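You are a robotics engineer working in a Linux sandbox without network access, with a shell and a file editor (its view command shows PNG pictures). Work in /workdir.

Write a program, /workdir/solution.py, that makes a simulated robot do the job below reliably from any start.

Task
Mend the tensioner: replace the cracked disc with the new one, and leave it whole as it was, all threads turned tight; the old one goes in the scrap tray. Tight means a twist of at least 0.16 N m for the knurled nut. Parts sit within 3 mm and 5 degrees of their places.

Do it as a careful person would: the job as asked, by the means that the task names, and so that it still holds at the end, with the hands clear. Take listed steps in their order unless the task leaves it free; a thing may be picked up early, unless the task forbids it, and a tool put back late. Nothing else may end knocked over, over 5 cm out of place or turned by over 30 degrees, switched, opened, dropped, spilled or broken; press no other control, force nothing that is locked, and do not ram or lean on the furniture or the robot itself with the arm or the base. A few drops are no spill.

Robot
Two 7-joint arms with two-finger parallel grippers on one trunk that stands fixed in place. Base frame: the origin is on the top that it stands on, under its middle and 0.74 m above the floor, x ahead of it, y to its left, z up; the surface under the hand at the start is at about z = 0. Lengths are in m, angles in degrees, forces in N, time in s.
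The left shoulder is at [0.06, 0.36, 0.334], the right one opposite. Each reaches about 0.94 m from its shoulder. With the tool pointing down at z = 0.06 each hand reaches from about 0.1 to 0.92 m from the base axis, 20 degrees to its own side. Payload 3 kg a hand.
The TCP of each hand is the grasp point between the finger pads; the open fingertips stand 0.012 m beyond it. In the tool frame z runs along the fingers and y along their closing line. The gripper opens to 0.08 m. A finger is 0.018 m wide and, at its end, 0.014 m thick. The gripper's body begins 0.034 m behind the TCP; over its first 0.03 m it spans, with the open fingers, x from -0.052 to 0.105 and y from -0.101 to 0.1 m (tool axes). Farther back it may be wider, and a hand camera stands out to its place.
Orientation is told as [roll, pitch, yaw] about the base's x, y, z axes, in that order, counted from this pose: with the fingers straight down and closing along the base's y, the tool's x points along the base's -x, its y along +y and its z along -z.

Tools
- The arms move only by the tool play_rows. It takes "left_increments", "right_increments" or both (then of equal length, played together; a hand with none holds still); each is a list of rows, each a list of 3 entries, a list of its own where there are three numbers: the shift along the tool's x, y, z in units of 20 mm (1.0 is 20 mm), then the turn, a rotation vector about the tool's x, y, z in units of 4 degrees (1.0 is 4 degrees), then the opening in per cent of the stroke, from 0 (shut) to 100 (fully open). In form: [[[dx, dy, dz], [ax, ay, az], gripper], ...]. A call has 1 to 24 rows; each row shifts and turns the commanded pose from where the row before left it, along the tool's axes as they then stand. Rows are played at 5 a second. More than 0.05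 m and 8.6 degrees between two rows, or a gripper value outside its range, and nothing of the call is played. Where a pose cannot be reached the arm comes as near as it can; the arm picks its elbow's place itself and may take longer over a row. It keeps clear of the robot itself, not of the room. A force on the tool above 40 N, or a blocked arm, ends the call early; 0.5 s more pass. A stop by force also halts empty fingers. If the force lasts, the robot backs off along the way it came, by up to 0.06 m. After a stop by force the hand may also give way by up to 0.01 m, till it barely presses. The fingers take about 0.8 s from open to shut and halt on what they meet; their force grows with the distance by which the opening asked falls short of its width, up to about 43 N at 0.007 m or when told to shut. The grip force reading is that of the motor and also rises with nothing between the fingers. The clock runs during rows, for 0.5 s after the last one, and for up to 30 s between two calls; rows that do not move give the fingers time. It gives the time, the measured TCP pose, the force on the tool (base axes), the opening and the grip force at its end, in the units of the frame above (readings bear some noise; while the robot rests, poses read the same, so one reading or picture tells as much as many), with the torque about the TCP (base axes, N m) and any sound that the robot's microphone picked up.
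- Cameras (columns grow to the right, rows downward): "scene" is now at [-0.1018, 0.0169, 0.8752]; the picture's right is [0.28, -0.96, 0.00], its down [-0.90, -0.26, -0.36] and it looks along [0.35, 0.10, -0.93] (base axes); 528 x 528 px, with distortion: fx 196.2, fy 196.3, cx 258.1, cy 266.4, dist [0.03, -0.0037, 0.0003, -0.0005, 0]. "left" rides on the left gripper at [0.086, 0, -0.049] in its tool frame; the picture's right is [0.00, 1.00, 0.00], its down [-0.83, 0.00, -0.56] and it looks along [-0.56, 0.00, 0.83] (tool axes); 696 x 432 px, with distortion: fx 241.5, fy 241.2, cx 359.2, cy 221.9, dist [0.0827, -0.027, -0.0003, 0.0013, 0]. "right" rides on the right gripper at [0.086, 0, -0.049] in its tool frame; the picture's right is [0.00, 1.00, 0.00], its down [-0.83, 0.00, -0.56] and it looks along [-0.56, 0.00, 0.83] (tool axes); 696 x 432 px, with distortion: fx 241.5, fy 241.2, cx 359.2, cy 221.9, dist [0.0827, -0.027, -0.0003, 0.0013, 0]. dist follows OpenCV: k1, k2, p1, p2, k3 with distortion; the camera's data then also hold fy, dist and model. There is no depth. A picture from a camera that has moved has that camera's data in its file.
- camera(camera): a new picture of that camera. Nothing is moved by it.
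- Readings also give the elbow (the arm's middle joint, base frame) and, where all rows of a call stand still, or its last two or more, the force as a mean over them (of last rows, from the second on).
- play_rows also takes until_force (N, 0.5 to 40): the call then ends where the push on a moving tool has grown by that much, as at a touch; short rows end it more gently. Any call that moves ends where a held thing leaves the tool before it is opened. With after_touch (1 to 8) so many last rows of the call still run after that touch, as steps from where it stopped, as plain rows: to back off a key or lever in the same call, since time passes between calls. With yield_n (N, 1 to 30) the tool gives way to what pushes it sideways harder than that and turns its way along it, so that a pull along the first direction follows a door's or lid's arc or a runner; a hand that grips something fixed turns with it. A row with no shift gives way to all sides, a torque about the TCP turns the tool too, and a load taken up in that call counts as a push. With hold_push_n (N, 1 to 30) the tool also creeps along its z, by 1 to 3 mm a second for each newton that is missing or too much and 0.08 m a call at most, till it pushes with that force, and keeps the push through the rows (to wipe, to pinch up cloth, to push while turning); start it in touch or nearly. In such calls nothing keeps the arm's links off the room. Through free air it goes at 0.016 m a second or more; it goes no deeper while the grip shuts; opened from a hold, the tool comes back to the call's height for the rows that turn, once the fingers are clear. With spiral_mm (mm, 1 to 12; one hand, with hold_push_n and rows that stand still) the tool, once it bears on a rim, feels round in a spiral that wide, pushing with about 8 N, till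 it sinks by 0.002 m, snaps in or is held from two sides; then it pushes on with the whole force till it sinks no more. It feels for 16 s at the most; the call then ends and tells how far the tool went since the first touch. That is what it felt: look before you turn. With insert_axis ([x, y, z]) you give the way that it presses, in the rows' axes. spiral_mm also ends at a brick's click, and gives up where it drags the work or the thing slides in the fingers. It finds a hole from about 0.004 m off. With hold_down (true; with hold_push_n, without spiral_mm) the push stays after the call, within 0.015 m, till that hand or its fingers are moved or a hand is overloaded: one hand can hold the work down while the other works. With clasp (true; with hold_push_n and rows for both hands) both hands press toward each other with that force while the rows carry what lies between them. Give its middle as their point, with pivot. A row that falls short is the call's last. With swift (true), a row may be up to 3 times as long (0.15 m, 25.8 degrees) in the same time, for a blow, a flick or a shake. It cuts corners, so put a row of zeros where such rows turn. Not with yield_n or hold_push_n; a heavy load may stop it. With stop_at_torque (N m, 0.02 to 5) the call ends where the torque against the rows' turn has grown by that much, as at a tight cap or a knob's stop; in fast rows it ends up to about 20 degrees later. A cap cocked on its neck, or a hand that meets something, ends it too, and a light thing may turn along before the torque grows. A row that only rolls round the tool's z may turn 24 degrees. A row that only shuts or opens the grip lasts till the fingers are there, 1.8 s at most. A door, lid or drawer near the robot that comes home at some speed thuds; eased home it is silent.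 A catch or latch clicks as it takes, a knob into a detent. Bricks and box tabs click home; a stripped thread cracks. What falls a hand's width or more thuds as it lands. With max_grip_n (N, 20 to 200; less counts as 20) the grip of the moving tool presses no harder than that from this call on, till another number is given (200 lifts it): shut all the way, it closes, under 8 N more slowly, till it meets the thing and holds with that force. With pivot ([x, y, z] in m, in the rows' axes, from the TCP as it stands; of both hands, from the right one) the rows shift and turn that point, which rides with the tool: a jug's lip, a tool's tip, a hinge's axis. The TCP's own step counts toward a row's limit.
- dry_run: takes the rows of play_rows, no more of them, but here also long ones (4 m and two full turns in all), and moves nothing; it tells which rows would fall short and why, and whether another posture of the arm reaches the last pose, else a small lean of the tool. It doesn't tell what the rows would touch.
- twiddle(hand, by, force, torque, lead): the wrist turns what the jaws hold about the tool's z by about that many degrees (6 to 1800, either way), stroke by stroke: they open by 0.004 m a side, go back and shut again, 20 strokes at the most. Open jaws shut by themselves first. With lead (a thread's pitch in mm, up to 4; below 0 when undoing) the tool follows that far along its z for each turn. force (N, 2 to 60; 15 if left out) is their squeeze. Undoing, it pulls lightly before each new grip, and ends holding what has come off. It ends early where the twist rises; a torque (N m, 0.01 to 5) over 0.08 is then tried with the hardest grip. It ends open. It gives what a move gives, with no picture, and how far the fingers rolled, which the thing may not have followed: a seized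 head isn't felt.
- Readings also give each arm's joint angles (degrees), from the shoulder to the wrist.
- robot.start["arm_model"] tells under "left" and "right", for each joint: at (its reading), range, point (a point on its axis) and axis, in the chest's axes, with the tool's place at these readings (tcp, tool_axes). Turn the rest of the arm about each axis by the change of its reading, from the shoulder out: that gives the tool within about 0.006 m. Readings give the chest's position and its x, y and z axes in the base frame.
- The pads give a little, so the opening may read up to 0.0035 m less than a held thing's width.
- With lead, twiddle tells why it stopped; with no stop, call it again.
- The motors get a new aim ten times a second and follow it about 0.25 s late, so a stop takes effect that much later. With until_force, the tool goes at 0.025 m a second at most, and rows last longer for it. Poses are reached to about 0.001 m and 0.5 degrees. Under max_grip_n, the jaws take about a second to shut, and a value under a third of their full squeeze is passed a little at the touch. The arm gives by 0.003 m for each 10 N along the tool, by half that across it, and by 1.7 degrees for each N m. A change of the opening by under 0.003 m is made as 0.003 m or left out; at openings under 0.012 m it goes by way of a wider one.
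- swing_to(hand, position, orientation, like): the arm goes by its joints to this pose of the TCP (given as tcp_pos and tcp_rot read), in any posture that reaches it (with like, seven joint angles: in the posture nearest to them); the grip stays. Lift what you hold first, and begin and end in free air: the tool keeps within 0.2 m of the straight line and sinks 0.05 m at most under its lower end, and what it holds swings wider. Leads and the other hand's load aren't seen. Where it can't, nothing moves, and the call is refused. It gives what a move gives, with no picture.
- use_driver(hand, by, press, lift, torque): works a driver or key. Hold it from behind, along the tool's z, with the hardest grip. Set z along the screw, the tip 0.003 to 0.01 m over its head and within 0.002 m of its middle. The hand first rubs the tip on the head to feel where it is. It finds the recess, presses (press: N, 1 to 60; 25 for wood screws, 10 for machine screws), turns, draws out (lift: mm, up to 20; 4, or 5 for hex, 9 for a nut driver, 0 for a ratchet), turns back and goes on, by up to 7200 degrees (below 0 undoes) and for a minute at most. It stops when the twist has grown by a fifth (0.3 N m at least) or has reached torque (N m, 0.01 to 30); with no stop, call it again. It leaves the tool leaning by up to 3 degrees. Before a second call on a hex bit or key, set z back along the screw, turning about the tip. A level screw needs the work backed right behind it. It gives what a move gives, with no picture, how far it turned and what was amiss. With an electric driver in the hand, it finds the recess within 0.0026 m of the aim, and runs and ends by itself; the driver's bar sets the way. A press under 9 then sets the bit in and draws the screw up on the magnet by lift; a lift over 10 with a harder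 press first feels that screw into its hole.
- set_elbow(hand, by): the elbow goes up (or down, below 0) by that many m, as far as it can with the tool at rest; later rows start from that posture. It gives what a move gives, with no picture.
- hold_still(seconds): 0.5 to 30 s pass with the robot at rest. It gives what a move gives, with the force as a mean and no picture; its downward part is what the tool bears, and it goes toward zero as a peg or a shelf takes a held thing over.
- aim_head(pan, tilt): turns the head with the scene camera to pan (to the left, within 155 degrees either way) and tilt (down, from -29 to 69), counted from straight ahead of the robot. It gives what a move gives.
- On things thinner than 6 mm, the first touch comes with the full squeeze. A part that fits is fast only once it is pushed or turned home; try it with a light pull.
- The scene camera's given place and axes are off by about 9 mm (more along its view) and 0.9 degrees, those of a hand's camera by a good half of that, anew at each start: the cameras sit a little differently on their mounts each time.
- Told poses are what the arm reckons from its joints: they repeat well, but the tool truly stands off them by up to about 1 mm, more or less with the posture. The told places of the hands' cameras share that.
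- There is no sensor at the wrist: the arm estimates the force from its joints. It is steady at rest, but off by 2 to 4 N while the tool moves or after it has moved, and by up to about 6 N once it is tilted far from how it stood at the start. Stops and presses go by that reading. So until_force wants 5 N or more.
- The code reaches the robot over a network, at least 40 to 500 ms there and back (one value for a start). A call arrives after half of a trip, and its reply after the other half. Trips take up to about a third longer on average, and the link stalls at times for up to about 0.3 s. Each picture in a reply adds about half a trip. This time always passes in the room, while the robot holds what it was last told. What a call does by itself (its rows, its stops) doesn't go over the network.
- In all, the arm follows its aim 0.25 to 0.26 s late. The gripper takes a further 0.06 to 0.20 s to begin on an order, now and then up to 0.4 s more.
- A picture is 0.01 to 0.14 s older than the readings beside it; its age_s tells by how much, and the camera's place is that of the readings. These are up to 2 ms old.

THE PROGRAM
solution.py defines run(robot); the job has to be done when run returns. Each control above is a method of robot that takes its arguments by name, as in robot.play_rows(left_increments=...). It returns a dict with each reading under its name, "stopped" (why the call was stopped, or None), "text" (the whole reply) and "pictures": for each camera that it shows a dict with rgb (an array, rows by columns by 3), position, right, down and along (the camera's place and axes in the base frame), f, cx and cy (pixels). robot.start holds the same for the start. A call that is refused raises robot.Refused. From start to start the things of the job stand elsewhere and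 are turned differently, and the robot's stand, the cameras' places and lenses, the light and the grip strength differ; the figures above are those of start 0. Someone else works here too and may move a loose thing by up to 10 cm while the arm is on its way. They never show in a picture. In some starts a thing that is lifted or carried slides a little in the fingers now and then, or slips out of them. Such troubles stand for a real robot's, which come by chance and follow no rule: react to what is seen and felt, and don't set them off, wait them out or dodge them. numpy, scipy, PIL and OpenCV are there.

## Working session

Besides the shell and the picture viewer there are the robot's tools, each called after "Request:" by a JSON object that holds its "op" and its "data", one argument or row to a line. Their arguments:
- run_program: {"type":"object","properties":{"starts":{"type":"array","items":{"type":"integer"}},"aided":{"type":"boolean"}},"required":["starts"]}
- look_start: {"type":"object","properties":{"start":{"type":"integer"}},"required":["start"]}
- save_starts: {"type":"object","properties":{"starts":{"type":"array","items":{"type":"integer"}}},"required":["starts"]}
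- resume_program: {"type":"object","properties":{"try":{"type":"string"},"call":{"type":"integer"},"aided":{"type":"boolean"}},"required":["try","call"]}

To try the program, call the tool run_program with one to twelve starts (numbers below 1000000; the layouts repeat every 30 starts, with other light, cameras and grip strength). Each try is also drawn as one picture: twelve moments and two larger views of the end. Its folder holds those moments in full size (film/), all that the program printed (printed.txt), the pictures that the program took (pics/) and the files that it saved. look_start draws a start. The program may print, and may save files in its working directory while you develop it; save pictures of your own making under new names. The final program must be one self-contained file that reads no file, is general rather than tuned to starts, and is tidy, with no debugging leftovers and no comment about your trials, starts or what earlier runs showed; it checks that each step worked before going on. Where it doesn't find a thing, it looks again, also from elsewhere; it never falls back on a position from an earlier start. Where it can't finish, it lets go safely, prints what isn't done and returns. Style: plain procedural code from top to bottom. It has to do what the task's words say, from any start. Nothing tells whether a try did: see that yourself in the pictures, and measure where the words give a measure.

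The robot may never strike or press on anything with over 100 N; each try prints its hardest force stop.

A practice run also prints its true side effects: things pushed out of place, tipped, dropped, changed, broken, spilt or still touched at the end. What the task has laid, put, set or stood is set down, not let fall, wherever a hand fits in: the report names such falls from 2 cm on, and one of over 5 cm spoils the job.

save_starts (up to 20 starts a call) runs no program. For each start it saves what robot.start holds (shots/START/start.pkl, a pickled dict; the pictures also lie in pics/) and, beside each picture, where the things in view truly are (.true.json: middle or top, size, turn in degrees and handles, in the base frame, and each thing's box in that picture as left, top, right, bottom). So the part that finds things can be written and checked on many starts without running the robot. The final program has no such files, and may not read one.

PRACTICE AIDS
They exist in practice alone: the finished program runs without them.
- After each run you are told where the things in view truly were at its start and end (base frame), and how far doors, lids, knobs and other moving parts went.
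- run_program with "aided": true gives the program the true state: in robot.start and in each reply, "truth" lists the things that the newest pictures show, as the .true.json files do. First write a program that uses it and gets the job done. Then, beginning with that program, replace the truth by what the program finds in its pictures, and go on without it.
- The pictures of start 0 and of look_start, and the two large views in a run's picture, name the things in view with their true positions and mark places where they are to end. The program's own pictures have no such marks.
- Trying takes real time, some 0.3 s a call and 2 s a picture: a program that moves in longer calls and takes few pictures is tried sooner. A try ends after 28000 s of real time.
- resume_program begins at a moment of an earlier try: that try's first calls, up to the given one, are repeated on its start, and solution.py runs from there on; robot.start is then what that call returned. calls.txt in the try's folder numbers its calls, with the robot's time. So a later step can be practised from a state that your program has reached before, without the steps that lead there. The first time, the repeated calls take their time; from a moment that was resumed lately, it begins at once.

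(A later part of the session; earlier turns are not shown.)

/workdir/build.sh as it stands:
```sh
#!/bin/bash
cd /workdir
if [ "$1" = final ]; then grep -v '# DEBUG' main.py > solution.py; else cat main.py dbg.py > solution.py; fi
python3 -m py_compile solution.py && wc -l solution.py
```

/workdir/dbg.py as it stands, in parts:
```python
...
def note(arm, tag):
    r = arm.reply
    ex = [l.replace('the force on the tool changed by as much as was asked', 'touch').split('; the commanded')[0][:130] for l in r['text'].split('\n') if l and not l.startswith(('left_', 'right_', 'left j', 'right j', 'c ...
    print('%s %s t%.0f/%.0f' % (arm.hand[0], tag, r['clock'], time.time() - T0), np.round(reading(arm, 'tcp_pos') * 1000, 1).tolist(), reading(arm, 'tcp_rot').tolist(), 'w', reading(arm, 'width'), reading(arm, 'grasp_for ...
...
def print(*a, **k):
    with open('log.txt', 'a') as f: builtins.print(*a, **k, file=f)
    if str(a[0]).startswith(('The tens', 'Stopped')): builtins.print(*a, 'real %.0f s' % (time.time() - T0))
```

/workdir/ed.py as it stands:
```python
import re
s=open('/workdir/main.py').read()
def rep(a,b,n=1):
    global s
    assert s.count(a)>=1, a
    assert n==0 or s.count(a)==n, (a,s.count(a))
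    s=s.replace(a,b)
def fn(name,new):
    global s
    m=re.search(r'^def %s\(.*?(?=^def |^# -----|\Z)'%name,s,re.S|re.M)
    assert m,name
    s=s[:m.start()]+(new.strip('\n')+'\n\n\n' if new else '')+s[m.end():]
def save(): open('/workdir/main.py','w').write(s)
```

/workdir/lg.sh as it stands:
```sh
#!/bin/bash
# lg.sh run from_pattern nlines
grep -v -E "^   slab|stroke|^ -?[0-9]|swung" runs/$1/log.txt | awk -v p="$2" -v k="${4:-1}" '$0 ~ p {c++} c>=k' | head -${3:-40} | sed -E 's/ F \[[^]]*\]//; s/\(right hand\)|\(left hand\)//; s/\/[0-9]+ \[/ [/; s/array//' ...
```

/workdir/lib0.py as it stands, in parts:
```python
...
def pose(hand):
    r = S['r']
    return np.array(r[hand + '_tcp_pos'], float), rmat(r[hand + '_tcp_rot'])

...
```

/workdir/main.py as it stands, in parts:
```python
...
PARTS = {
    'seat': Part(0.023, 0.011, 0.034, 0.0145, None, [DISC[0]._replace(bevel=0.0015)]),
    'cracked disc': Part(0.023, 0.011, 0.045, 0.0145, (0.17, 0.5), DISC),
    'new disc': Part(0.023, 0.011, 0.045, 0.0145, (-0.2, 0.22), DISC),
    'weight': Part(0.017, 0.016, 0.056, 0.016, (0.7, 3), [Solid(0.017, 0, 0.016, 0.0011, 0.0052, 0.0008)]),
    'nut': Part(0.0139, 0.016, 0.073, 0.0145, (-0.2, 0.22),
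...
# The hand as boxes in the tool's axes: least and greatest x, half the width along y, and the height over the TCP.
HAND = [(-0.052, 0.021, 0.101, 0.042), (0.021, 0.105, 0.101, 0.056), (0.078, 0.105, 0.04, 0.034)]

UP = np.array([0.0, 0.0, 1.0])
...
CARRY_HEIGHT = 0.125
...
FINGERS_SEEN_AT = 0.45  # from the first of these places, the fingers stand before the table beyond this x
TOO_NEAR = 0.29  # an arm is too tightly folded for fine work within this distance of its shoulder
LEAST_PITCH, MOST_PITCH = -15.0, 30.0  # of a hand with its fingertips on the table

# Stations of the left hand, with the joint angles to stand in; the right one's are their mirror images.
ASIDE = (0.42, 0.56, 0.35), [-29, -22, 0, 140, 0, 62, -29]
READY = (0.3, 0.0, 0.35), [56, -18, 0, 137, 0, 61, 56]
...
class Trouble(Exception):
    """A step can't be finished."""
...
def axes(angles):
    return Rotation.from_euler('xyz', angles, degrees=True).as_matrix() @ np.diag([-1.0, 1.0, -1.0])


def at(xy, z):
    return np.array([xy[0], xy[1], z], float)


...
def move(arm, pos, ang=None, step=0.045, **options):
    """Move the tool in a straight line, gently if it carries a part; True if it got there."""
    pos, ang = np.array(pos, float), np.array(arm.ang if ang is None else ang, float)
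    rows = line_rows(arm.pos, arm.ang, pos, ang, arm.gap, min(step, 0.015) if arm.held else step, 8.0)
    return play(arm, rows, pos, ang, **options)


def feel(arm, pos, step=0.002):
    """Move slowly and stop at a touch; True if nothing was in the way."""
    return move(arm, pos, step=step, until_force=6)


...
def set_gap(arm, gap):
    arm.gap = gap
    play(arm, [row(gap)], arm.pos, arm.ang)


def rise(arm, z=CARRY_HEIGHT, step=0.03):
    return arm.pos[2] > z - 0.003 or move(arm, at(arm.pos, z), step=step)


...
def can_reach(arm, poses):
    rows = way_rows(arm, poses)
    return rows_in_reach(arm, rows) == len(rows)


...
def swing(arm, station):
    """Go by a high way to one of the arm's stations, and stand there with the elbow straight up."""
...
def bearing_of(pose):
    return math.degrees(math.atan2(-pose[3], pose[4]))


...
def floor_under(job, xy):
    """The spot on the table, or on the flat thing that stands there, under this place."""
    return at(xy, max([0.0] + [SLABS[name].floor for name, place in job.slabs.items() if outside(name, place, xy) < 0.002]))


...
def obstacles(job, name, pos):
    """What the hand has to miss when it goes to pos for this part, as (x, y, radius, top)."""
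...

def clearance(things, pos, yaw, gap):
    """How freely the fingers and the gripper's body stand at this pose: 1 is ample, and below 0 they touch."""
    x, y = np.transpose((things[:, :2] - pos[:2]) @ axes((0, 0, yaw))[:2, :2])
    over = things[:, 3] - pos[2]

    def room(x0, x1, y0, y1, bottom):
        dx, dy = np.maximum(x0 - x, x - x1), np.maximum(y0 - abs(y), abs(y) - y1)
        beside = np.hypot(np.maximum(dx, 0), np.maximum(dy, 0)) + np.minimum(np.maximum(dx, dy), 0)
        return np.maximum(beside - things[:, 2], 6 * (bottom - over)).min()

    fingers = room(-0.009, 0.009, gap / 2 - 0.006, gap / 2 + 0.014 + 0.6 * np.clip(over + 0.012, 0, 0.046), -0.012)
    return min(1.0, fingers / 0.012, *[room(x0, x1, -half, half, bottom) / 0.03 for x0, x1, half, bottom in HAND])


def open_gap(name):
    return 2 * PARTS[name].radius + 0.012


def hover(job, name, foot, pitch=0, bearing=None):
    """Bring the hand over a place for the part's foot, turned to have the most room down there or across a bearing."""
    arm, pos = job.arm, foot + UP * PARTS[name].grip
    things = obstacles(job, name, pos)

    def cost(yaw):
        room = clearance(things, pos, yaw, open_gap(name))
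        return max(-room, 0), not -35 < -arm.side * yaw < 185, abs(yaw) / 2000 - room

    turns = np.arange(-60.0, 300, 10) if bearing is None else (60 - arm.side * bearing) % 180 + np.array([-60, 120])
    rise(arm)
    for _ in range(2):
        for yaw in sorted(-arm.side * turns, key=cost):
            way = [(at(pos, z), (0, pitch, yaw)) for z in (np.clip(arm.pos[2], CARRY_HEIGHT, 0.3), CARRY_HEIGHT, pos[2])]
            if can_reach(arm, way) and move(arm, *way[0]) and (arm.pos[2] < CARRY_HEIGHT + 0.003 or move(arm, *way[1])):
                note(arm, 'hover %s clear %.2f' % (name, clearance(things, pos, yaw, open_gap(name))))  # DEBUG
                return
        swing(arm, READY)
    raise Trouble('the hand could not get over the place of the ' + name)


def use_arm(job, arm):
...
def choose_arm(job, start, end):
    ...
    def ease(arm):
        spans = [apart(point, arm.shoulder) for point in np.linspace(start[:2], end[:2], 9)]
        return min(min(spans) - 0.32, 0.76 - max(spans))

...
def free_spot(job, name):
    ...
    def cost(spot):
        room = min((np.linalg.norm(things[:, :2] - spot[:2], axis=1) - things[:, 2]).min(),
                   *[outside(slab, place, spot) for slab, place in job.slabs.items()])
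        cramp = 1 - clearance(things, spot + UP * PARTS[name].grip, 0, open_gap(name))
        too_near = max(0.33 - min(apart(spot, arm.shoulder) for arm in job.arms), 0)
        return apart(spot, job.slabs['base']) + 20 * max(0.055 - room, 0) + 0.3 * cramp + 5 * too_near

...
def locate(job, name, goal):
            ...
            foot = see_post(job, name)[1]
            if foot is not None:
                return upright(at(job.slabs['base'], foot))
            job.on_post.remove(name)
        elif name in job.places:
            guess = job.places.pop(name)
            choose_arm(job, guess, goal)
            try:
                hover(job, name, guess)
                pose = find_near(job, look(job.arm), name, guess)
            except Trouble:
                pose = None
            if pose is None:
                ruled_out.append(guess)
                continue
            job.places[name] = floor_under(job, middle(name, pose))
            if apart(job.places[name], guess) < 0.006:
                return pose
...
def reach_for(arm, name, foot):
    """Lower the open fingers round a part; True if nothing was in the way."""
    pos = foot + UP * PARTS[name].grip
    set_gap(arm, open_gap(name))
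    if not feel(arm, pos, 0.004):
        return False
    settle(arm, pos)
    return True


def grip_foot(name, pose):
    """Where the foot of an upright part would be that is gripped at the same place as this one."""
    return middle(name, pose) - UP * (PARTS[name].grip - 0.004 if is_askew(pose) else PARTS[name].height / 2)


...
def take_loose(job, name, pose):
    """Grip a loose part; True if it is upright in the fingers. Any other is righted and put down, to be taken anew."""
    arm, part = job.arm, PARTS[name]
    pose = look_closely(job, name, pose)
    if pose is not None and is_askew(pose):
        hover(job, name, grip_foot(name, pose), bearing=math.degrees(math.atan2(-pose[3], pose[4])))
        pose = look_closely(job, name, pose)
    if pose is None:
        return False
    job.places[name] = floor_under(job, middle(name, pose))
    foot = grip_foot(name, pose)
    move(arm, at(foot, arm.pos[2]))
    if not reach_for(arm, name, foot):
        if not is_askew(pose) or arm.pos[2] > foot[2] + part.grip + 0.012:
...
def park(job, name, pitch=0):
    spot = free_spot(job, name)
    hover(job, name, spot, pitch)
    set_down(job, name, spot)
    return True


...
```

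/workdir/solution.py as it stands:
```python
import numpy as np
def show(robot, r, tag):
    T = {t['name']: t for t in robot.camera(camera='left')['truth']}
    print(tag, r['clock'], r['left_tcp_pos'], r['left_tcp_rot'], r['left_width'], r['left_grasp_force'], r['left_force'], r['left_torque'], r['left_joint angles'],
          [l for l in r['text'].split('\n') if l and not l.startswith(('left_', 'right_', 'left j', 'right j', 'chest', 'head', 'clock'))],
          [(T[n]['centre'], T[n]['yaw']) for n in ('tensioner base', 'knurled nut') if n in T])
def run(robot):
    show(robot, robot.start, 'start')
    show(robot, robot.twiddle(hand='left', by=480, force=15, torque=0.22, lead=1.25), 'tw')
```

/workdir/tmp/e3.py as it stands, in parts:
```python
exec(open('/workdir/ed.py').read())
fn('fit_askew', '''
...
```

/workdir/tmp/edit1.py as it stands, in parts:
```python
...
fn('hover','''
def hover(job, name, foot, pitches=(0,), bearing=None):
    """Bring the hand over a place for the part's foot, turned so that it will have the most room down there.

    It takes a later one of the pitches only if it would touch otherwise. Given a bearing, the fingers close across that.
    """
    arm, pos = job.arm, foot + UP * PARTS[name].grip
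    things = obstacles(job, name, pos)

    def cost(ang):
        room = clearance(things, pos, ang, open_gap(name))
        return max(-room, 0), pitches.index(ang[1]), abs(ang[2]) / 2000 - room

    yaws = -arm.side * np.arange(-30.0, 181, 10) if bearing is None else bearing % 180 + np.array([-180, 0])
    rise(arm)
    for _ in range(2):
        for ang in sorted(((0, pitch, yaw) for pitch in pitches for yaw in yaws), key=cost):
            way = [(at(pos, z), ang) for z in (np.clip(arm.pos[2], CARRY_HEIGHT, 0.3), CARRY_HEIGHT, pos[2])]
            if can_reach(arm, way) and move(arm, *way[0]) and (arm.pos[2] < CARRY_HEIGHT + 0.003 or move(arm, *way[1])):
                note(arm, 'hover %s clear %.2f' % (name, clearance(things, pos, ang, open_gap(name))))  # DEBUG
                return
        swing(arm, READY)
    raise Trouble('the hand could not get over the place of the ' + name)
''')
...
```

```bash
cd /workdir && cat > tmp/e4.py <<'EOF'
exec(open('/workdir/ed.py').read())
rep('''HAND = [(-0.052, 0.021, 0.101, 0.042), (0.021, 0.105, 0.101, 0.056), (0.078, 0.105, 0.04, 0.034)]''',
    '''HAND = [(-0.052, 0.105, 0.101, 0.042), (0.078, 0.105, 0.04, 0.034)]''')
rep('''TOO_NEAR = 0.29  # an arm is too tightly folded for fine work within this distance of its shoulder
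LEAST_PITCH, MOST_PITCH = -15.0, 30.0  # of a hand with its fingertips on the table
''', '''TOO_NEAR = 0.29  # an arm is too tightly folded for fine work within this distance of its shoulder
EASY_REACH = 0.4, 0.76  # any nearer, the upper arm stands upright at the nut's height, which is a singular posture
LEAST_PITCH, MOST_PITCH = -15.0, 30.0  # of a hand with its fingertips on the table
GRIP_PITCHES = (0, -16, -26)  # the hand leans away from the post for a part that lies close to it
''')
rep('''        return min(min(spans) - 0.32, 0.76 - max(spans))''', '''        return min(min(spans) - EASY_REACH[0], EASY_REACH[1] - max(spans))''')
fn('clearance', '''
def open_gap(name):
    return 2 * PARTS[name].radius + 0.012


def grip_point(name, foot, ang):
    """Where the TCP goes for a part with its foot here; it is higher for pitched fingers, which stand on a corner."""
    return foot + UP * (PARTS[name].grip + 0.01 * abs(axes(ang)[2, 0]))


def clearance(things, name, foot, ang):
    """How freely the open fingers and the gripper's body stand round a part: 1 is ample, and below 0 they touch."""
    pos, frame, half_gap = grip_point(name, foot, ang), axes(ang), open_gap(name) / 2
    x, y, z = np.transpose((things[:, [0, 1, 3]] - pos) @ frame)
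    over = things[:, 2] * abs(frame[2, 0]) - z

    def room(x0, x1, y0, y1, bottom):
        dx, dy = np.maximum(x0 - x, x - x1), np.maximum(y0 - abs(y), abs(y) - y1)
        beside = np.hypot(np.maximum(dx, 0), np.maximum(dy, 0)) + np.minimum(np.maximum(dx, dy), 0)
        return np.maximum(beside - things[:, 2], 6 * (bottom - over)).min()

    fingers = room(-0.009, 0.009, half_gap - 0.006, half_gap + 0.014 + 0.6 * np.clip(over + 0.012, 0, 0.046), -0.012)
    body = [min(room(x0, x1, -half, half, bottom), pos[2] + frame[2] @ (x1, 0, -bottom)) for x0, x1, half, bottom in HAND]
    return min(1.0, fingers / 0.012, min(body) / 0.03)
''')
assert s.count('def open_gap')==2
i=s.rindex('def open_gap'); j=s.index('def hover'); s=s[:i]+s[j:]
fn('hover', '''
def hover(job, name, foot, pitches=(0,), bearing=None):
    """Bring the hand over a place for the part's foot, turned to have the most room down there or across a bearing."""
    arm, things = job.arm, obstacles(job, name, foot)

    def cost(ang):
        room = clearance(things, name, foot, ang)
        return max(0.1 - room, 0), abs(ang[1]), not -35 < -arm.side * ang[2] < 185, abs(ang[2]) / 2000 - room

    turns = np.arange(-60.0, 300, 10) if bearing is None else (60 - arm.side * bearing) % 180 + np.array([-60, 120])
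    attitudes = sorted(((0, pitch, -arm.side * turn) for pitch in pitches for turn in turns), key=cost)
    rise(arm)
    for _ in range(2):
        heights = np.clip(arm.pos[2], CARRY_HEIGHT, 0.3), CARRY_HEIGHT, foot[2] + PARTS[name].grip
        for ang in attitudes[:36]:
            way = [(at(foot, z), ang) for z in heights]
            if can_reach(arm, way) and move(arm, *way[0]) and (arm.pos[2] < CARRY_HEIGHT + 0.003 or move(arm, *way[1])):
                note(arm, 'hover %s clear %.2f' % (name, clearance(things, name, foot, ang)))  # DEBUG
                return
        swing(arm, READY)
    raise Trouble('the hand could not get over the place of the ' + name)
''')
rep('''        cramp = 1 - clearance(things, spot + UP * PARTS[name].grip, 0, open_gap(name))''', '''        cramp = 1 - clearance(things, name, spot, (0, 0, 0))''')
rep('''                hover(job, name, guess)
''', '''                hover(job, name, guess, GRIP_PITCHES)
''')
rep('''    pos = foot + UP * PARTS[name].grip
    set_gap(arm, open_gap(name))
    if not feel(arm, pos, 0.004):''', '''    pos = grip_point(name, foot, arm.ang)
    set_gap(arm, open_gap(name))
    if not feel(arm, pos, 0.004):''')
rep('''        hover(job, name, grip_foot(name, pose), bearing=math.degrees(math.atan2(-pose[3], pose[4])))''',
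    '''        hover(job, name, grip_foot(name, pose), GRIP_PITCHES, bearing_of(pose))''')
rep('''    hover(job, name, spot, pitch)
''', '''    hover(job, name, spot, [pitch])
''')
save()
EOF
python3 tmp/e4.py && ./build.sh && cat > tmp/t43.py <<'EOF'
__name__='x'
exec(open('/workdir/tl.py').read())
job=SimpleNamespace(slabs={'base':np.array([0.3,0,np.pi/2]),'tray':np.array([0.3,0.2,np.pi/2]),'board':np.array([0.3,-0.22,0])},walls=np.zeros((0,4)),places={},on_post=set())
for name,on in (('nut',{'weight','cracked disc'}),('weight',{'cracked disc'}),('new disc',set())):
    job.on_post=on; r=PARTS[name].radius
    print(name)
    for dx,dy in ((-0.026,0),(-0.03,0),(-0.04,0),(-0.03,0.03),(0,0.04),(-0.03,0.06),(-0.045-r-0.001,0),(-0.045-r-0.001,0.03),(-0.045-r-0.001,0.06),(-0.07,0),(-0.08,0),(0,0.071+r),(0,0.2),(0.02,0.23),(0.025,0.235)):
        foot=floor_under(job,(0.3+dx,dy)); things=obstacles(job,name,foot)
        def cost(ang):
            room=clearance(things,name,foot,ang); return max(0.1-room,0),abs(ang[1]),-room
        t=time.time(); a=min(((0,p,y) for p in GRIP_PITCHES for y in range(-180,180,10)),key=cost)
        print('  ',round(dx,3),dy,foot[2],a,'%.2f'%clearance(things,name,foot,a),'%.2fs'%(time.time()-t))
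EOF
python3 tmp/t43.py
```

```text
1268 solution.py
nut
   -0.026 0 0.018 (0, -26, 0) -0.03 0.01s
   -0.03 0 0.018 (0, -26, 0) 0.22 0.01s
   -0.04 0 0.018 (0, -16, 0) 0.40 0.01s
   -0.03 0.03 0.018 (0, -16, -20) 0.31 0.01s
   0 0.04 0.018 (0, -16, -90) 0.40 0.01s
   -0.03 0.06 0.018 (0, 0, -50) 0.19 0.01s
   -0.06 0 0.0 (0, -16, 0) 0.24 0.01s
   -0.06 0.03 0.0 (0, -16, 0) 0.24 0.01s
   -0.06 0.06 0.0 (0, -16, 0) 0.24 0.01s
   -0.07 0 0.0 (0, -16, 0) 0.70 0.01s
   -0.08 0 0.0 (0, 0, 0) 0.17 0.01s
   0 0.08489999999999999 0.0 (0, 0, -90) 0.32 0.01s
   0 0.2 0.004 (0, 0, -180) 1.00 0.01s
   0.02 0.23 0.004 (0, -16, -50) -0.33 0.01s
   0.025 0.235 0.004 (0, -16, 50) -0.56 0.01s
weight
   -0.026 0 0.018 (0, -26, 0) 0.10 0.01s
   -0.03 0 0.018 (0, -16, 0) 0.13 0.01s
   -0.04 0 0.018 (0, -16, 0) 0.68 0.02s
   -0.03 0.03 0.018 (0, -16, -20) 0.39 0.01s
   0 0.04 0.018 (0, -16, -90) 0.68 0.01s
   -0.03 0.06 0.018 (0, 0, -50) 0.19 0.01s
   -0.063 0 0.0 (0, 0, 0) 0.21 0.01s
   -0.063 0.03 0.0 (0, 0, 0) 0.21 0.01s
   -0.063 0.06 0.0 (0, 0, -10) 0.40 0.01s
   -0.07 0 0.0 (0, 0, -10) 0.40 0.01s
   -0.08 0 0.0 (0, 0, -20) 0.40 0.01s
   0 0.088 0.0 (0, 0, -90) 0.43 0.01s
   0 0.2 0.004 (0, 0, -180) 1.00 0.01s
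   0.02 0.23 0.004 (0, -26, -50) -0.37 0.01s
   0.025 0.235 0.004 (0, -16, -90) -0.60 0.01s
new disc
   -0.026 0 0.018 (0, -26, 0) 0.51 0.01s
   -0.03 0 0.018 (0, -26, 0) 0.71 0.01s
   -0.04 0 0.018 (0, -16, 0) 0.40 0.01s
   -0.03 0.03 0.018 (0, -16, -20) 0.31 0.01s
   0 0.04 0.018 (0, -16, -90) 0.40 0.01s
   -0.03 0.06 0.018 (0, 0, -50) 0.19 0.01s
   -0.069 0 0.0 (0, 0, 0) 0.41 0.01s
   -0.069 0.03 0.0 (0, 0, -10) 0.47 0.01s
   -0.069 0.06 0.0 (0, 0, -20) 0.70 0.01s
   -0.07 0 0.0 (0, 0, 0) 0.44 0.01s
   -0.08 0 0.0 (0, 0, -10) 0.70 0.01s
   0 0.094 0.0 (0, 0, -90) 0.70 0.01s
   0 0.2 0.004 (0, 0, -40) 0.87 0.01s
   0.02 0.23 0.004 (0, 0, 100) -0.61 0.01s
   0.025 0.235 0.004 (0, -26, -10) -0.61 0.01s
```

```bash
cd /workdir && cp main.py old/main_v3c.py && (cat main.py dbg.py; echo "SEED, PFLIP = 0, 0.3"; cat exp_slip.py) > solution.py && python3 -m py_compile solution.py
```

```text
(no output)
```

Request:
{"op": "run_program", "data": {
  "starts": [0,10,11,4,5,13,14,25],
  "aided": true
}}

```text
start 0: the program ran to its end; ended at 687 s after 508 calls; force stops 0; side effects: none; picture: runs/026_start0/film.png
truly, at the start (base frame, m): tensioner base middle [0.3, 0.111, 0.043], turned -74.0 degrees; seat plate middle [0.3, 0.111, 0.039], turned -74.0 degrees; disc middle [0.394, -0.078, 0.014], turned -79.0 degrees; brass weight middle [0.3, 0.111, 0.064], turned -74.0 degrees; knurled nut middle [0.3, 0.111, 0.081], turned -74.0 degrees; cracked disc middle [0.3, 0.111, 0.05], turned -74.0 degrees; scrap tin top [0.312, 0.303, 0.004], turned -61.0 degrees; tensioner leaflet middle [0.605, 0.013, 0.133], turned -84.0 degrees; scrap tray middle [0.312, 0.303, 0.013], turned -61.0 degrees; tensioner parts board middle [0.353, -0.104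, 0.008], turned -71.0 degrees
truly, at the end (base frame, m): tensioner base middle [0.3, 0.111, 0.043], turned -74.0 degrees; seat plate middle [0.301, 0.111, 0.039], turned -74.0 degrees; disc middle [0.394, -0.078, 0.014], turned -79.0 degrees; brass weight middle [0.301, 0.111, 0.064], turned -74.0 degrees; knurled nut middle [0.063, 0.088, 0.008], turned 126.0 degrees; cracked disc middle [0.301, 0.111, 0.05], turned -74.0 degrees; scrap tin top [0.317, 0.31, 0.004], turned -59.0 degrees; scrap tray middle [0.317, 0.31, 0.013], turned -59.0 degrees
Stopped: could not take hold of the nut. Not done: take the nut off; take the weight off; put the cracked disc in the scrap tray; fit the new disc; fit the weight; fit the nut; turn the nut tight; check the scrap tray. real 1242 s

start 10: the program ran to its end; ended at 743 s after 475 calls; force stops 0; side effects: tensioner worn was dropped, not set down; picture: runs/026_start10/film.png
truly, at the start (base frame, m): tensioner base middle [0.422, -0.027, 0.043], turned -97.0 degrees; disc middle [0.341, -0.182, 0.014], turned 85.0 degrees; brass weight middle [0.422, -0.027, 0.064], turned -97.0 degrees; knurled nut middle [0.422, -0.027, 0.081], turned -97.0 degrees; cracked disc middle [0.422, -0.027, 0.05], turned -97.0 degrees; scrap tin top [0.332, 0.148, 0.004], turned -83.0 degrees; tensioner leaflet middle [0.619, -0.005, 0.133], turned -88.0 degrees; tensioner parts board middle [0.313, -0.255, 0.008], turned -95.0 degrees; scrap tray middle [0.332, 0.148, 0.013], turned -83.0 degrees
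truly, at the end (base frame, m): tensioner base middle [0.422, -0.027, 0.043], turned -98.0 degrees; seat plate middle [0.421, -0.027, 0.039], turned -98.0 degrees; disc middle [0.421, -0.028, 0.05], turned 125.0 degrees; brass weight middle [0.421, -0.028, 0.064], turned -92.0 degrees; knurled nut middle [0.422, -0.027, 0.081], turned -1.0 degrees; cracked disc middle [0.342, 0.122, 0.01], turned -138.0 degrees; scrap tin top [0.335, 0.154, 0.004], turned -82.0 degrees
The tensioner is mended, its nut is tight, and the cracked disc lies in the scrap tray. real 1375 s

start 11: the program ran to its end; ended at 845 s after 529 calls; force stops 0; side effects: none; picture: runs/026_start11/film.png
truly, at the start (base frame, m): tensioner base middle [0.264, -0.032, 0.043], turned -81.0 degrees; disc middle [0.237, -0.174, 0.014], turned -82.0 degrees; brass weight middle [0.264, -0.032, 0.064], turned -81.0 degrees; knurled nut middle [0.264, -0.032, 0.081], turned -81.0 degrees; cracked disc middle [0.264, -0.032, 0.05], turned -81.0 degrees; scrap tin top [0.237, 0.157, 0.004], turned -102.0 degrees; tensioner leaflet middle [0.479, 0.025, 0.133], turned -94.0 degrees; scrap tray middle [0.237, 0.157, 0.013], turned -102.0 degrees
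truly, at the end (base frame, m): tensioner base middle [0.264, -0.031, 0.043], turned -80.0 degrees; seat plate middle [0.264, -0.032, 0.039], turned -80.0 degrees; disc middle [0.263, -0.032, 0.05], turned -102.0 degrees; brass weight middle [0.263, -0.032, 0.064], turned -169.0 degrees; knurled nut middle [0.264, -0.031, 0.081], turned -41.0 degrees; cracked disc middle [0.236, 0.156, 0.01], turned -40.0 degrees; scrap tin top [0.237, 0.157, 0.004], turned -102.0 degrees
The tensioner is mended, its nut is tight, and the cracked disc lies in the scrap tray. real 1605 s

start 4: the program ran to its end; ended at 424 s after 234 calls; force stops 0; side effects: none; picture: runs/026_start4/film.png
truly, at the start (base frame, m): tensioner base middle [0.172, -0.104, 0.043], turned -50.0 degrees; disc middle [0.235, -0.247, 0.013], turned -116.0 degrees; brass weight middle [0.172, -0.104, 0.064], turned -50.0 degrees; knurled nut middle [0.172, -0.104, 0.081], turned -50.0 degrees; cracked disc middle [0.172, -0.104, 0.05], turned -50.0 degrees; scrap tin top [0.241, 0.072, 0.004], turned -100.0 degrees; tensioner leaflet middle [0.481, -0.017, 0.133], turned -96.0 degrees; tensioner parts board middle [0.236, -0.336, 0.008], turned -97.0 degrees
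truly, at the end (base frame, m): tensioner base middle [0.172, -0.105, 0.043], turned -50.0 degrees; seat plate middle [0.172, -0.105, 0.04], turned -50.0 degrees; disc middle [0.235, -0.247, 0.013], turned -116.0 degrees; brass weight middle [0.275, 0.089, 0.012], turned 23.0 degrees; knurled nut middle [0.306, -0.09, 0.008], turned 64.0 degrees; cracked disc middle [0.172, -0.105, 0.051], turned -50.0 degrees; scrap tin top [0.24, 0.072, 0.004], turned -100.0 degrees
Stopped: could not take hold of the weight. Not done: take the weight off; put the cracked disc in the scrap tray; fit the new disc; fit the weight; fit the nut; turn the nut tight; check the scrap tray. real 834 s

start 5: the program ran to its end; ended at 438 s after 277 calls; force stops 1, the hardest at 40 N; side effects: scrap tin was pushed out of place; picture: runs/026_start5/film.png
truly, at the start (base frame, m): tensioner base middle [0.114, 0.105, 0.043], turned -88.0 degrees; disc middle [0.199, -0.142, 0.014], turned 85.0 degrees; brass weight middle [0.114, 0.105, 0.064], turned -88.0 degrees; knurled nut middle [0.114, 0.105, 0.081], turned -88.0 degrees; cracked disc middle [0.114, 0.105, 0.05], turned -88.0 degrees; scrap tin top [0.25, 0.262, 0.004], turned -97.0 degrees; tensioner leaflet middle [0.528, 0.149, 0.133], turned -90.0 degrees; scrap tray middle [0.25, 0.262, 0.013], turned -97.0 degrees
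truly, at the end (base frame, m): tensioner base middle [0.114, 0.105, 0.043], turned -88.0 degrees; disc middle [0.199, -0.142, 0.014], turned 85.0 degrees; brass weight middle [0.288, 0.017, 0.008], turned 92.0 degrees; knurled nut middle [0.275, 0.108, 0.008], turned 50.0 degrees; cracked disc middle [0.114, 0.105, 0.051], turned -86.0 degrees; scrap tin top [0.307, 0.102, 0.015], turned -86.0 degrees
Stopped: could not take hold of the weight. Not done: take the weight off; put the cracked disc in the scrap tray; fit the new disc; fit the weight; fit the nut; turn the nut tight; check the scrap tray. real 891 s

start 13: the program ran to its end; ended at 603 s after 354 calls; force stops 0; side effects: none; picture: runs/026_start13/film.png
truly, at the start (base frame, m): tensioner base middle [0.235, 0.125, 0.043], turned -87.0 degrees; disc middle [0.385, -0.125, 0.014], turned -174.0 degrees; brass weight middle [0.235, 0.125, 0.064], turned -87.0 degrees; knurled nut middle [0.235, 0.125, 0.081], turned -87.0 degrees; cracked disc middle [0.235, 0.125, 0.05], turned -87.0 degrees; scrap tin top [0.303, 0.353, 0.004], turned -66.0 degrees; tensioner leaflet middle [0.599, 0.106, 0.133], turned -85.0 degrees; scrap tray middle [0.303, 0.353, 0.013], turned -66.0 degrees; tensioner parts board middle [0.348, -0.108, 0.008], turned -105.0 degrees
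truly, at the end (base frame, m): 
The tensioner is mended, its nut is tight, and the cracked disc lies in the scrap tray. real 1253 s

start 14: the program ran to its end; ended at 602 s after 354 calls; force stops 0; side effects: none; picture: runs/026_start14/film.png
truly, at the start (base frame, m): tensioner base middle [0.199, 0.111, 0.043], turned -65.0 degrees; disc middle [0.315, -0.096, 0.014], turned -1.0 degrees; brass weight middle [0.199, 0.111, 0.064], turned -65.0 degrees; knurled nut middle [0.199, 0.111, 0.081], turned -65.0 degrees; cracked disc middle [0.199, 0.111, 0.05], turned -65.0 degrees; scrap tin top [0.346, 0.256, 0.004], turned -88.0 degrees; tensioner leaflet middle [0.574, 0.142, 0.133], turned -102.0 degrees; scrap tray middle [0.346, 0.256, 0.013], turned -88.0 degrees; tensioner parts board middle [0.313, -0.1, 0.008], turned -97.0 degrees
truly, at the end (base frame, m): tensioner base middle [0.199, 0.111, 0.043], turned -65.0 degrees; disc middle [0.198, 0.111, 0.05], turned -11.0 degrees; brass weight middle [0.199, 0.111, 0.064], turned -136.0 degrees; knurled nut middle [0.199, 0.111, 0.081], turned -55.0 degrees; cracked disc middle [0.347, 0.256, 0.01], turned -80.0 degrees; scrap tin top [0.347, 0.257, 0.004], turned -87.0 degrees
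The tensioner is mended, its nut is tight, and the cracked disc lies in the scrap tray. real 1234 s

start 25: the program ran to its end; ended at 832 s after 476 calls; force stops 0; side effects: none; picture: runs/026_start25/film.png
truly, at the start (base frame, m): tensioner base middle [0.225, -0.004, 0.043], turned -58.0 degrees; disc middle [0.359, -0.223, 0.014], turned 21.0 degrees; brass weight middle [0.225, -0.004, 0.064], turned -58.0 degrees; knurled nut middle [0.225, -0.004, 0.081], turned -58.0 degrees; cracked disc middle [0.225, -0.004, 0.05], turned -58.0 degrees; scrap tin top [0.342, 0.179, 0.004], turned -97.0 degrees; tensioner leaflet middle [0.592, 0.106, 0.133], turned -92.0 degrees; scrap tray middle [0.342, 0.179, 0.013], turned -97.0 degrees; tensioner parts board middle [0.35, -0.246, 0.008], turned -110.0 degrees
truly, at the end (base frame, m): tensioner base middle [0.225, -0.004, 0.043], turned -58.0 degrees; seat plate middle [0.225, -0.004, 0.039], turned -58.0 degrees; disc middle [0.225, -0.004, 0.05], turned 21.0 degrees; brass weight middle [0.225, -0.004, 0.064], turned -116.0 degrees; knurled nut middle [0.225, -0.004, 0.081], turned 156.0 degrees; cracked disc middle [0.342, 0.179, 0.01], turned -28.0 degrees; scrap tin top [0.342, 0.179, 0.004], turned -97.0 degrees
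The tensioner is mended, its nut is tight, and the cracked disc lies in the scrap tray. real 1508 s
```

```bash
cd /workdir && ./lg.sh 026_start5 INJECT 90 | grep -v "^  v"
```

```text
INJECT flip
r offers t178 [349.8, 0.4, 299.5] [89.9, -45.0, 0.1] w 0.027 30.2 
l closed on nut t188 [349.8, 13.6, 299.2] [-89.9, 45.3, 0.0] w 0.0267 30.9 
l hover nut clear 1.00 t203 [275.0, 105.6, 125.3] [-0.1, 0.0, 0.3] w 0.0267 30.3 
l stop t209 [275.5, 105.4, 14.1] [-0.1, 0.0, 0.3] w 0.0267 31.0 ['stopped in row 8 : touch']
l set down nut t209 [275.5, 105.4, 14.1] [-0.1, 0.0, 0.3] w 0.0267 31.0 ['stopped in row 8 : touch']
      TRUE knurled nut [0.275, 0.105, 0.008] 180
   find nut 7 0.74 [275.3 105.5  16. ] 180
r hover weight clear 1.00 t228 [113.8, 103.9, 124.6] [-0.4, 0.2, 0.1] w 0.0371 0.0 
   post weight 0.81 [113.9 104.7] 0.056 bare 0.64 home 0.81
      foot 0.0559
r closed on weight t241 [113.6, 105.3, 71.8] [-0.3, 0.2, 0.1] w 0.0337 30.9 
      TRUE cracked disc [0.114, 0.105, 0.051] 0
   post weight 0.78 [113.8 105.5] None bare 0.78 home 0.66
INJECT weight 1 of 3
r SLIPPED weight t248 [155.2, 85.3, 125.5] [-0.3, 0.2, 0.1] w 0.0437 0.1 
r hover weight clear 1.00 t249 [112.2, 106.1, 125.6] [0.2, -0.4, 0.0] w 0.0437 0.1 
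      TRUE brass weight [0.204, 0.185, 0.017] 90
   post weight 0.79 [113.7 105. ] None bare 0.79 home 0.67
   find weight 6 0.55 None False
   changes [[204.0, 196.0], [270.0, 92.0]]
r hover weight clear 0.40 t265 [203.6, 196.6, 125.5] [0.0, -0.1, 170.2] w 0.0797 0.0 
   find weight 16 0.55 None False
   askew weight ['0.93/88', '0.91/88', '0.88/93']
r hover weight clear 0.53 t275 [206.1, 186.3, 125.2] [-0.1, 0.2, -99.8] w 0.0797 0.2 
   find weight 15 0.55 None False
   askew weight ['0.78/92', '0.78/93', '0.78/87']
   askew weight ['0.64/93', '0.61/88', '0.61/88']
   near weight 0.64 0.35 [203.6 181.1   0. ] 0 (([195.4, 184.4,  16.3]), 93)
r hover weight clear -0.53 t296 [202.6, 183.2, 124.3] [0.0, 0.1, -8.9] w 0.0458 0.0 
   askew weight ['0.89/90', '0.89/90', '0.89/90']
   near weight 0.89 0.56 [199.3 186.2   0. ] 0 (([212.5, 184.7,  17. ]), 90)
r closed on weight t317 [204.9, 185.5, 21.2] [-0.1, 0.1, -8.7] w 0.0363 37.5 
r hover weight clear 1.00 t322 [273.5, 29.6, 123.8] [-0.1, 29.9, -0.4] w 0.0363 37.1 
r stop t326 [274.1, 29.6, 35.9] [0.4, 29.7, 0.0] w 0.0356 34.5 ['stopped in row 2 : touch']
r set down weight t326 [274.1, 29.6, 35.9] [0.4, 29.7, 0.0] w 0.0356 34.5 ['stopped in row 2 : touch']
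      TRUE brass weight [0.288, 0.028, 0.008] 0
   find weight 18 0.81 [288.6  27.9   0. ] 0
r hover weight clear 1.00 t333 [289.2, 28.9, 125.5] [-0.2, 0.4, -0.1] w 0.0426 0.1 
   find weight 22 0.84 [287.8  28.    0. ] 0
   near weight 0.88 0.85 [288.5  28.1   0. ] 0 (([288.1,  28.3,   0.3]), 2)
r stop t343 [288.5, 28.2, 23.4] [-0.1, 0.2, 0.0] w 0.0456 0.0 ['stops so far: 1, the hardest at 40 N', 'stopped in row 9 : the force on the tool passed its limit at 40 N 
r hover weight clear 1.00 t347 [288.1, 28.6, 124.0] [-0.1, 0.2, 0.0] w 0.0426 0.0 ['stops so far: 1, the hardest at 40 N']
      TRUE brass weight [0.288, 0.026, 0.008] 0
   find weight 22 0.90 [287.7  26.    0. ] 0
   near weight 0.90 0.85 [288.6  25.9   0. ] 0 (([288.2,  26.1,   0.3]), 2)
r stop t357 [288.6, 27.1, 22.6] [0.1, 0.2, 0.0] w 0.0456 0.2 ['stops so far: 1, the hardest at 40 N', 'stopped in row 9 : touch']
r hover weight clear 1.00 t361 [288.5, 25.1, 125.2] [0.1, -0.2, 0.0] w 0.0426 0.0 ['stops so far: 1, the hardest at 40 N']
      TRUE brass weight [0.288, 0.024, 0.008] 0
      TRUE knurled nut [0.275, 0.106, 0.008] 180
   find weight 14 0.84 [288.1  24.4   0. ] 0
   near weight 0.90 0.87 [288.5  24.5   0. ] 0 (([288.1,  24.6,   0.4]), 1)
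r stop t370 [289.3, 25.2, 22.2] [0.2, -0.2, 0.0] w 0.0456 0.2 ['stops so far: 1, the hardest at 40 N', 'stopped in row 9 : touch']
r hover weight clear 1.00 t374 [287.6, 24.2, 124.1] [0.2, -0.2, 0.0] w 0.0426 0.1 ['stops so far: 1, the hardest at 40 N']
      TRUE brass weight [0.288, 0.023, 0.008] 0
   find weight 18 0.85 [287.8  23.2   0. ] 0
   near weight 0.91 0.88 [288.4  23.1   0. ] 0 (([288.1,  23.4,   0.3]), 2)
r stop t384 [288.4, 24.0, 21.9] [0.0, -0.3, 0.1] w 0.0456 0.1 ['stops so far: 1, the hardest at 40 N', 'stopped in row 9 : touch']
r hover weight clear 1.00 t388 [288.8, 23.1, 125.1] [-0.1, 0.2, 0.1] w 0.0426 0.2 ['stops so far: 1, the hardest at 40 N']
      TRUE brass weight [0.288, 0.022, 0.008] 0
   find weight 19 0.87 [287.7  21.9   0. ] 0
   near weight 0.88 0.87 [288.4  21.9   0. ] 0 (([288. ,  22.1,   0.3]), 1)
r stop t398 [288.7, 22.1, 21.6] [0.0, 0.2, 0.0] w 0.0458 0.1 ['stops so far: 1, the hardest at 40 N', 'stopped in row 9 : touch']
r hover weight clear 1.00 t402 [288.3, 21.6, 124.7] [0.0, 0.2, 0.0] w 0.0426 0.1 ['stops so far: 1, the hardest at 40 N']
      TRUE brass weight [0.288, 0.021, 0.008] 0
      TRUE knurled nut [0.275, 0.107, 0.008] 180
   find weight 19 0.85 [287.7  21.    0. ] 0
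   near weight 0.90 0.87 [288.3  20.8   0. ] 0 (([2.881e+02, 2.100e+01, 1.000e-01]), 2)
```

```bash
cd /workdir && ./lg.sh 026_start0 INJECT 200 | grep -v "^  v" | cut -c1-140 | head -120
```

```text
INJECT nut 0 of 2
r SLIPPED nut t171 [289.8, 105.1, 124.5] [0.2, 0.1, 156.4] w 0.038 0.0 
r hover nut clear 1.00 t176 [301.2, 110.9, 125.2] [0.2, 0.2, -0.1] w 0.038 0.1 
      TRUE knurled nut [0.063, 0.088, 0.008] 180
   post nut 0.87 [300.2 111.1] None bare 0.87 home 0.56
   find nut 1 0.70 [61.7 89.2 16. ] 180
   find nut 2 0.55 None False
   changes [[70.0, 72.0]]
   find nut 0 0.55 None False
   changes [[74.0, 76.0]]
   find nut 31 0.58 [ 284.8 -178.8    8. ] 0
l hover nut clear 1.00 t242 [284.1, -177.1, 124.4] [0.2, 0.1, 0.2] w 0.08 0.0 
   find nut 35 0.55 None False
   askew nut ['0.56/120', '0.53/120', '0.52/120']
   find nut 1 0.55 None False
   changes [[70.0, 70.0]]
   find nut 26 0.66 [380.3 276.6  16. ] 180
r hover nut clear 0.11 t276 [380.6, 275.5, 124.4] [-0.2, 0.0, 19.7] w 0.08 0.0 
   find nut 15 0.55 None False
   askew nut ['0.77/86', '0.75/56', '0.75/55']
r hover nut clear 0.44 t291 [359.3, 253.2, 124.2] [-0.1, 0.1, 9.7] w 0.08 0.1 
   find nut 12 0.55 None False
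   askew nut ['0.91/82', '0.90/78', '0.90/78']
   askew nut ['0.63/75', '0.57/75', '0.55/75']
   near nut 0.63 0.32 [351.  245.3   0. ] 0 (([362.6, 277.9,  17.5]), 75)
r hover nut clear -0.60 t309 [367.2, 270.8, 125.0] [0.1, -26.0, 119.5] w 0.0399 0.1 
   askew nut ['0.66/24', '0.64/24', '0.63/24']
   near nut 0.66 0.39 [373.  277.1  20. ] 180 (([345.6, 244.1,   9.7]), 24)
r stop t320 [344.0, 246.8, 38.7] [0.0, -26.0, 119.6] w 0.0399 0.1 ['stopped in row 8 : touch']
r hover nut clear 0.42 t327 [343.6, 246.8, 124.3] [-0.4, 0.2, -0.1] w 0.0369 0.0 
   find nut 20 0.55 None False
   askew nut ['0.78/75', '0.77/75', '0.77/75']
r hover nut clear 0.28 t334 [346.7, 256.4, 124.7] [0.1, 0.2, 10.2] w 0.0369 0.0 
   find nut 22 0.55 None False
   askew nut ['0.84/97', '0.83/98', '0.79/79']
   askew nut ['0.64/103', '0.60/98', '0.56/102']
   near nut 0.64 0.30 [345.1 252.6   4. ] 0 (([346.9, 242.1,  18.3]), 103)
r hover nut clear -0.88 t358 [342.7, 247.9, 125.4] [0.3, -16.2, -63.1] w 0.0399 0.1 
   askew nut ['0.77/30', '0.75/30', '0.74/30']
   near nut 0.77 0.31 [347.1 242.7  20. ] 180 (([320.7, 243.3,  10.3]), 30)
r stop t370 [322.4, 239.6, 39.4] [0.3, -16.1, -63.0] w 0.0399 0.0 ['stopped in row 6 : touch']
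r hover nut clear 0.24 t382 [322.7, 239.7, 124.7] [0.3, 0.1, -0.3] w 0.0369 0.1 
   find nut 25 0.55 None False
   askew nut ['0.83/100', '0.82/101', '0.82/100']
   askew nut ['0.62/63', '0.62/66', '0.60/66']
   near nut 0.62 0.31 [328.1 234.9   4. ] 0 (([319.1, 247.2,  11.8]), 63)
r hover nut clear -0.63 t400 [323.0, 240.4, 124.5] [0.1, 0.0, -60.3] w 0.0399 0.0 
   askew nut ['0.72/42', '0.70/42', '0.70/42']
   near nut 0.72 0.21 [323.3 240.6   4. ] 0 (([312.6, 236.3,   7. ]), 42)
r stop t412 [315.9, 231.9, 37.4] [-0.1, 0.0, -60.1] w 0.0399 0.1 ['stopped in row 7 : touch']
r hover nut clear 0.40 t423 [315.8, 231.2, 125.0] [0.0, 0.1, -139.7] w 0.0369 0.1 
   find nut 16 0.55 None False
   askew nut ['0.69/87', '0.69/86', '0.68/93']
r hover nut clear 0.27 t436 [322.5, 235.6, 124.8] [0.1, 0.1, 0.0] w 0.0369 0.1 
   find nut 25 0.55 None False
   askew nut ['0.79/76', '0.77/76', '0.77/75']
r hover nut clear 0.23 t452 [343.5, 256.1, 125.1] [0.1, 0.0, 10.0] w 0.08 0.1 
   find nut 21 0.55 None False
   askew nut ['0.79/99', '0.76/99', '0.76/78']
   askew nut ['0.72/100', '0.67/101', '0.64/100']
   near nut 0.72 0.33 [354.4 249.5   4. ] 0 (([351.6, 245.6,  16.5]), 100)
r hover nut clear -0.86 t471 [347.2, 252.2, 125.1] [-0.1, -15.9, 120.3] w 0.0399 0.0 
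   askew nut ['0.72/141', '0.71/141', '0.69/141']
   near nut 0.72 0.32 [344.8 258.7  20. ] 180 (([366. , 257.7,  26.4]), 141)
r stop t482 [369.4, 253.7, 35.3] [-0.1, -15.9, 120.3] w 0.0399 0.2 ['stopped in row 7 : touch']
r closed on nut t486 [368.2, 253.0, 37.3] [-0.1, -15.9, 120.2] w 0.0209 0.0 
r hover nut clear 0.16 t491 [368.4, 252.6, 124.7] [-0.2, 0.0, 29.8] w 0.0369 0.0 
   find nut 18 0.55 None False
   askew nut ['0.69/99', '0.66/56', '0.65/99']
r hover nut clear 0.25 t498 [357.9, 253.8, 125.3] [-0.1, -0.1, 9.9] w 0.0369 0.2 
   find nut 23 0.55 None False
   askew nut ['0.90/84', '0.89/79', '0.89/84']
   askew nut ['0.59/75', '0.58/75', '0.57/74']
   near nut 0.59 0.40 [359.4 252.4   0. ] 0 (([363. , 280.2,  16.9]), 75)
r hover nut clear -0.63 t517 [366.7, 273.9, 125.1] [0.0, 0.1, 120.3] w 0.0399 0.0 
   askew nut ['0.72/97', '0.68/46', '0.65/45']
   near nut 0.72 0.27 [371.7 268.3   4. ] 0 (([380.4, 311.1,  11.2]), 97)
r closed on nut t534 [372.5, 308.8, 16.1] [0.0, -0.1, 120.1] w 0.0212 0.9 
r hover nut clear 0.74 t538 [372.7, 305.4, 118.9] [0.1, -0.1, 120.1] w 0.0371 0.2 
   find nut 6 0.55 None False
   askew nut ['0.74/90', '0.53/100', '0.52/95']
r hover nut clear 0.66 t558 [365.5, 337.4, 123.4] [0.1, 0.0, 120.1] w 0.0796 0.1 
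   find nut 4 0.55 None False
   askew nut ['0.73/86', '0.72/93', '0.72/88']
   askew nut ['0.72/82', '0.65/83', '0.65/83']
   near nut 0.72 0.23 [368.6 345.3  16. ] 180 (([367.7, 352.9,  13.7]), 82)
r hover nut clear -0.58 t576 [360.8, 349.1, 124.6] [0.1, -0.1, 29.0] w 0.0396 0.0 
   askew nut ['0.74/43', '0.73/43', '0.72/43']
   near nut 0.74 0.28 [365.4 347.1   0. ] 0 (([355.7, 339.7,   8.9]), 43)
r stop t588 [360.5, 342.1, 37.4] [0.1, -0.1, 29.2] w 0.0396 0.0 ['stopped in row 6 : touch']
r hover nut clear 0.88 t593 [360.6, 342.6, 125.1] [-0.1, 0.3, 120.3] w 0.0367 0.0 
   find nut 6 0.55 None False
   askew nut ['0.74/87', '0.73/87', '0.73/86']
   askew nut ['0.64/83', '0.63/83', '0.60/95']
   near nut 0.64 0.25 [363.1 347.6  16. ] 180 (([367.3, 355.7,  17. ]), 83)
r hover nut clear -0.49 t613 [360.3, 352.1, 125.3] [0.3, -26.1, 29.1] w 0.0396 0.1 
   askew nut ['0.58/22', '0.58/22', '0.57/22']
   near nut 0.58 0.21 [360.5 354.4  16. ] 180 (([378.8, 343.1,   1.9]), 22)
r closed on nut t628 [381.5, 344.2, 17.9] [0.2, -25.9, 29.2] w 0.0205 0.1 
r hover nut clear 0.72 t632 [380.9, 345.1, 124.6] [-0.4, 0.2, 30.2] w 0.0367 0.0 
   find nut 8 0.55 None False
   askew nut ['0.84/110', '0.84/112', '0.84/111']
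r hover nut clear 0.74 t641 [361.0, 344.9, 124.5] [-0.2, 0.0, 120.1] w 0.0367 0.0 
   find nut 3 0.55 None False
   askew nut ['0.74/87', '0.74/86', '0.74/86']
   askew nut ['0.63/89', '0.60/83', '0.60/83']
   near nut 0.63 0.26 [357.7 344.8   0. ] 0 (([358.4, 356.3,  14. ]), 89)
r hover nut clear -0.73 t660 [352.1, 352.3, 125.3] [0.1, -15.8, 30.4] w 0.0396 0.1 
   askew nut ['0.66/28', '0.64/28', '0.64/28']
   near nut 0.66 0.17 [353.8 352.6   4. ] 0 (([356.5, 366.1,   3.4]), 28)
r closed on nut t674 [360.0, 368.0, 17.3] [0.1, -15.8, 30.6] w 0.0205 0.0 
Stopped: could not take hold of the nut. Not done: take the nut off; take the weight off; put the cracked disc in the scrap tray; fit the ne
r stop t679 [360.2, 368.1, 336.1] [0.1, -15.7, 30.6] w 0.0465 0.2 ['right hand out of reach, approached as far as the arm can: row 5 (row 5:
```

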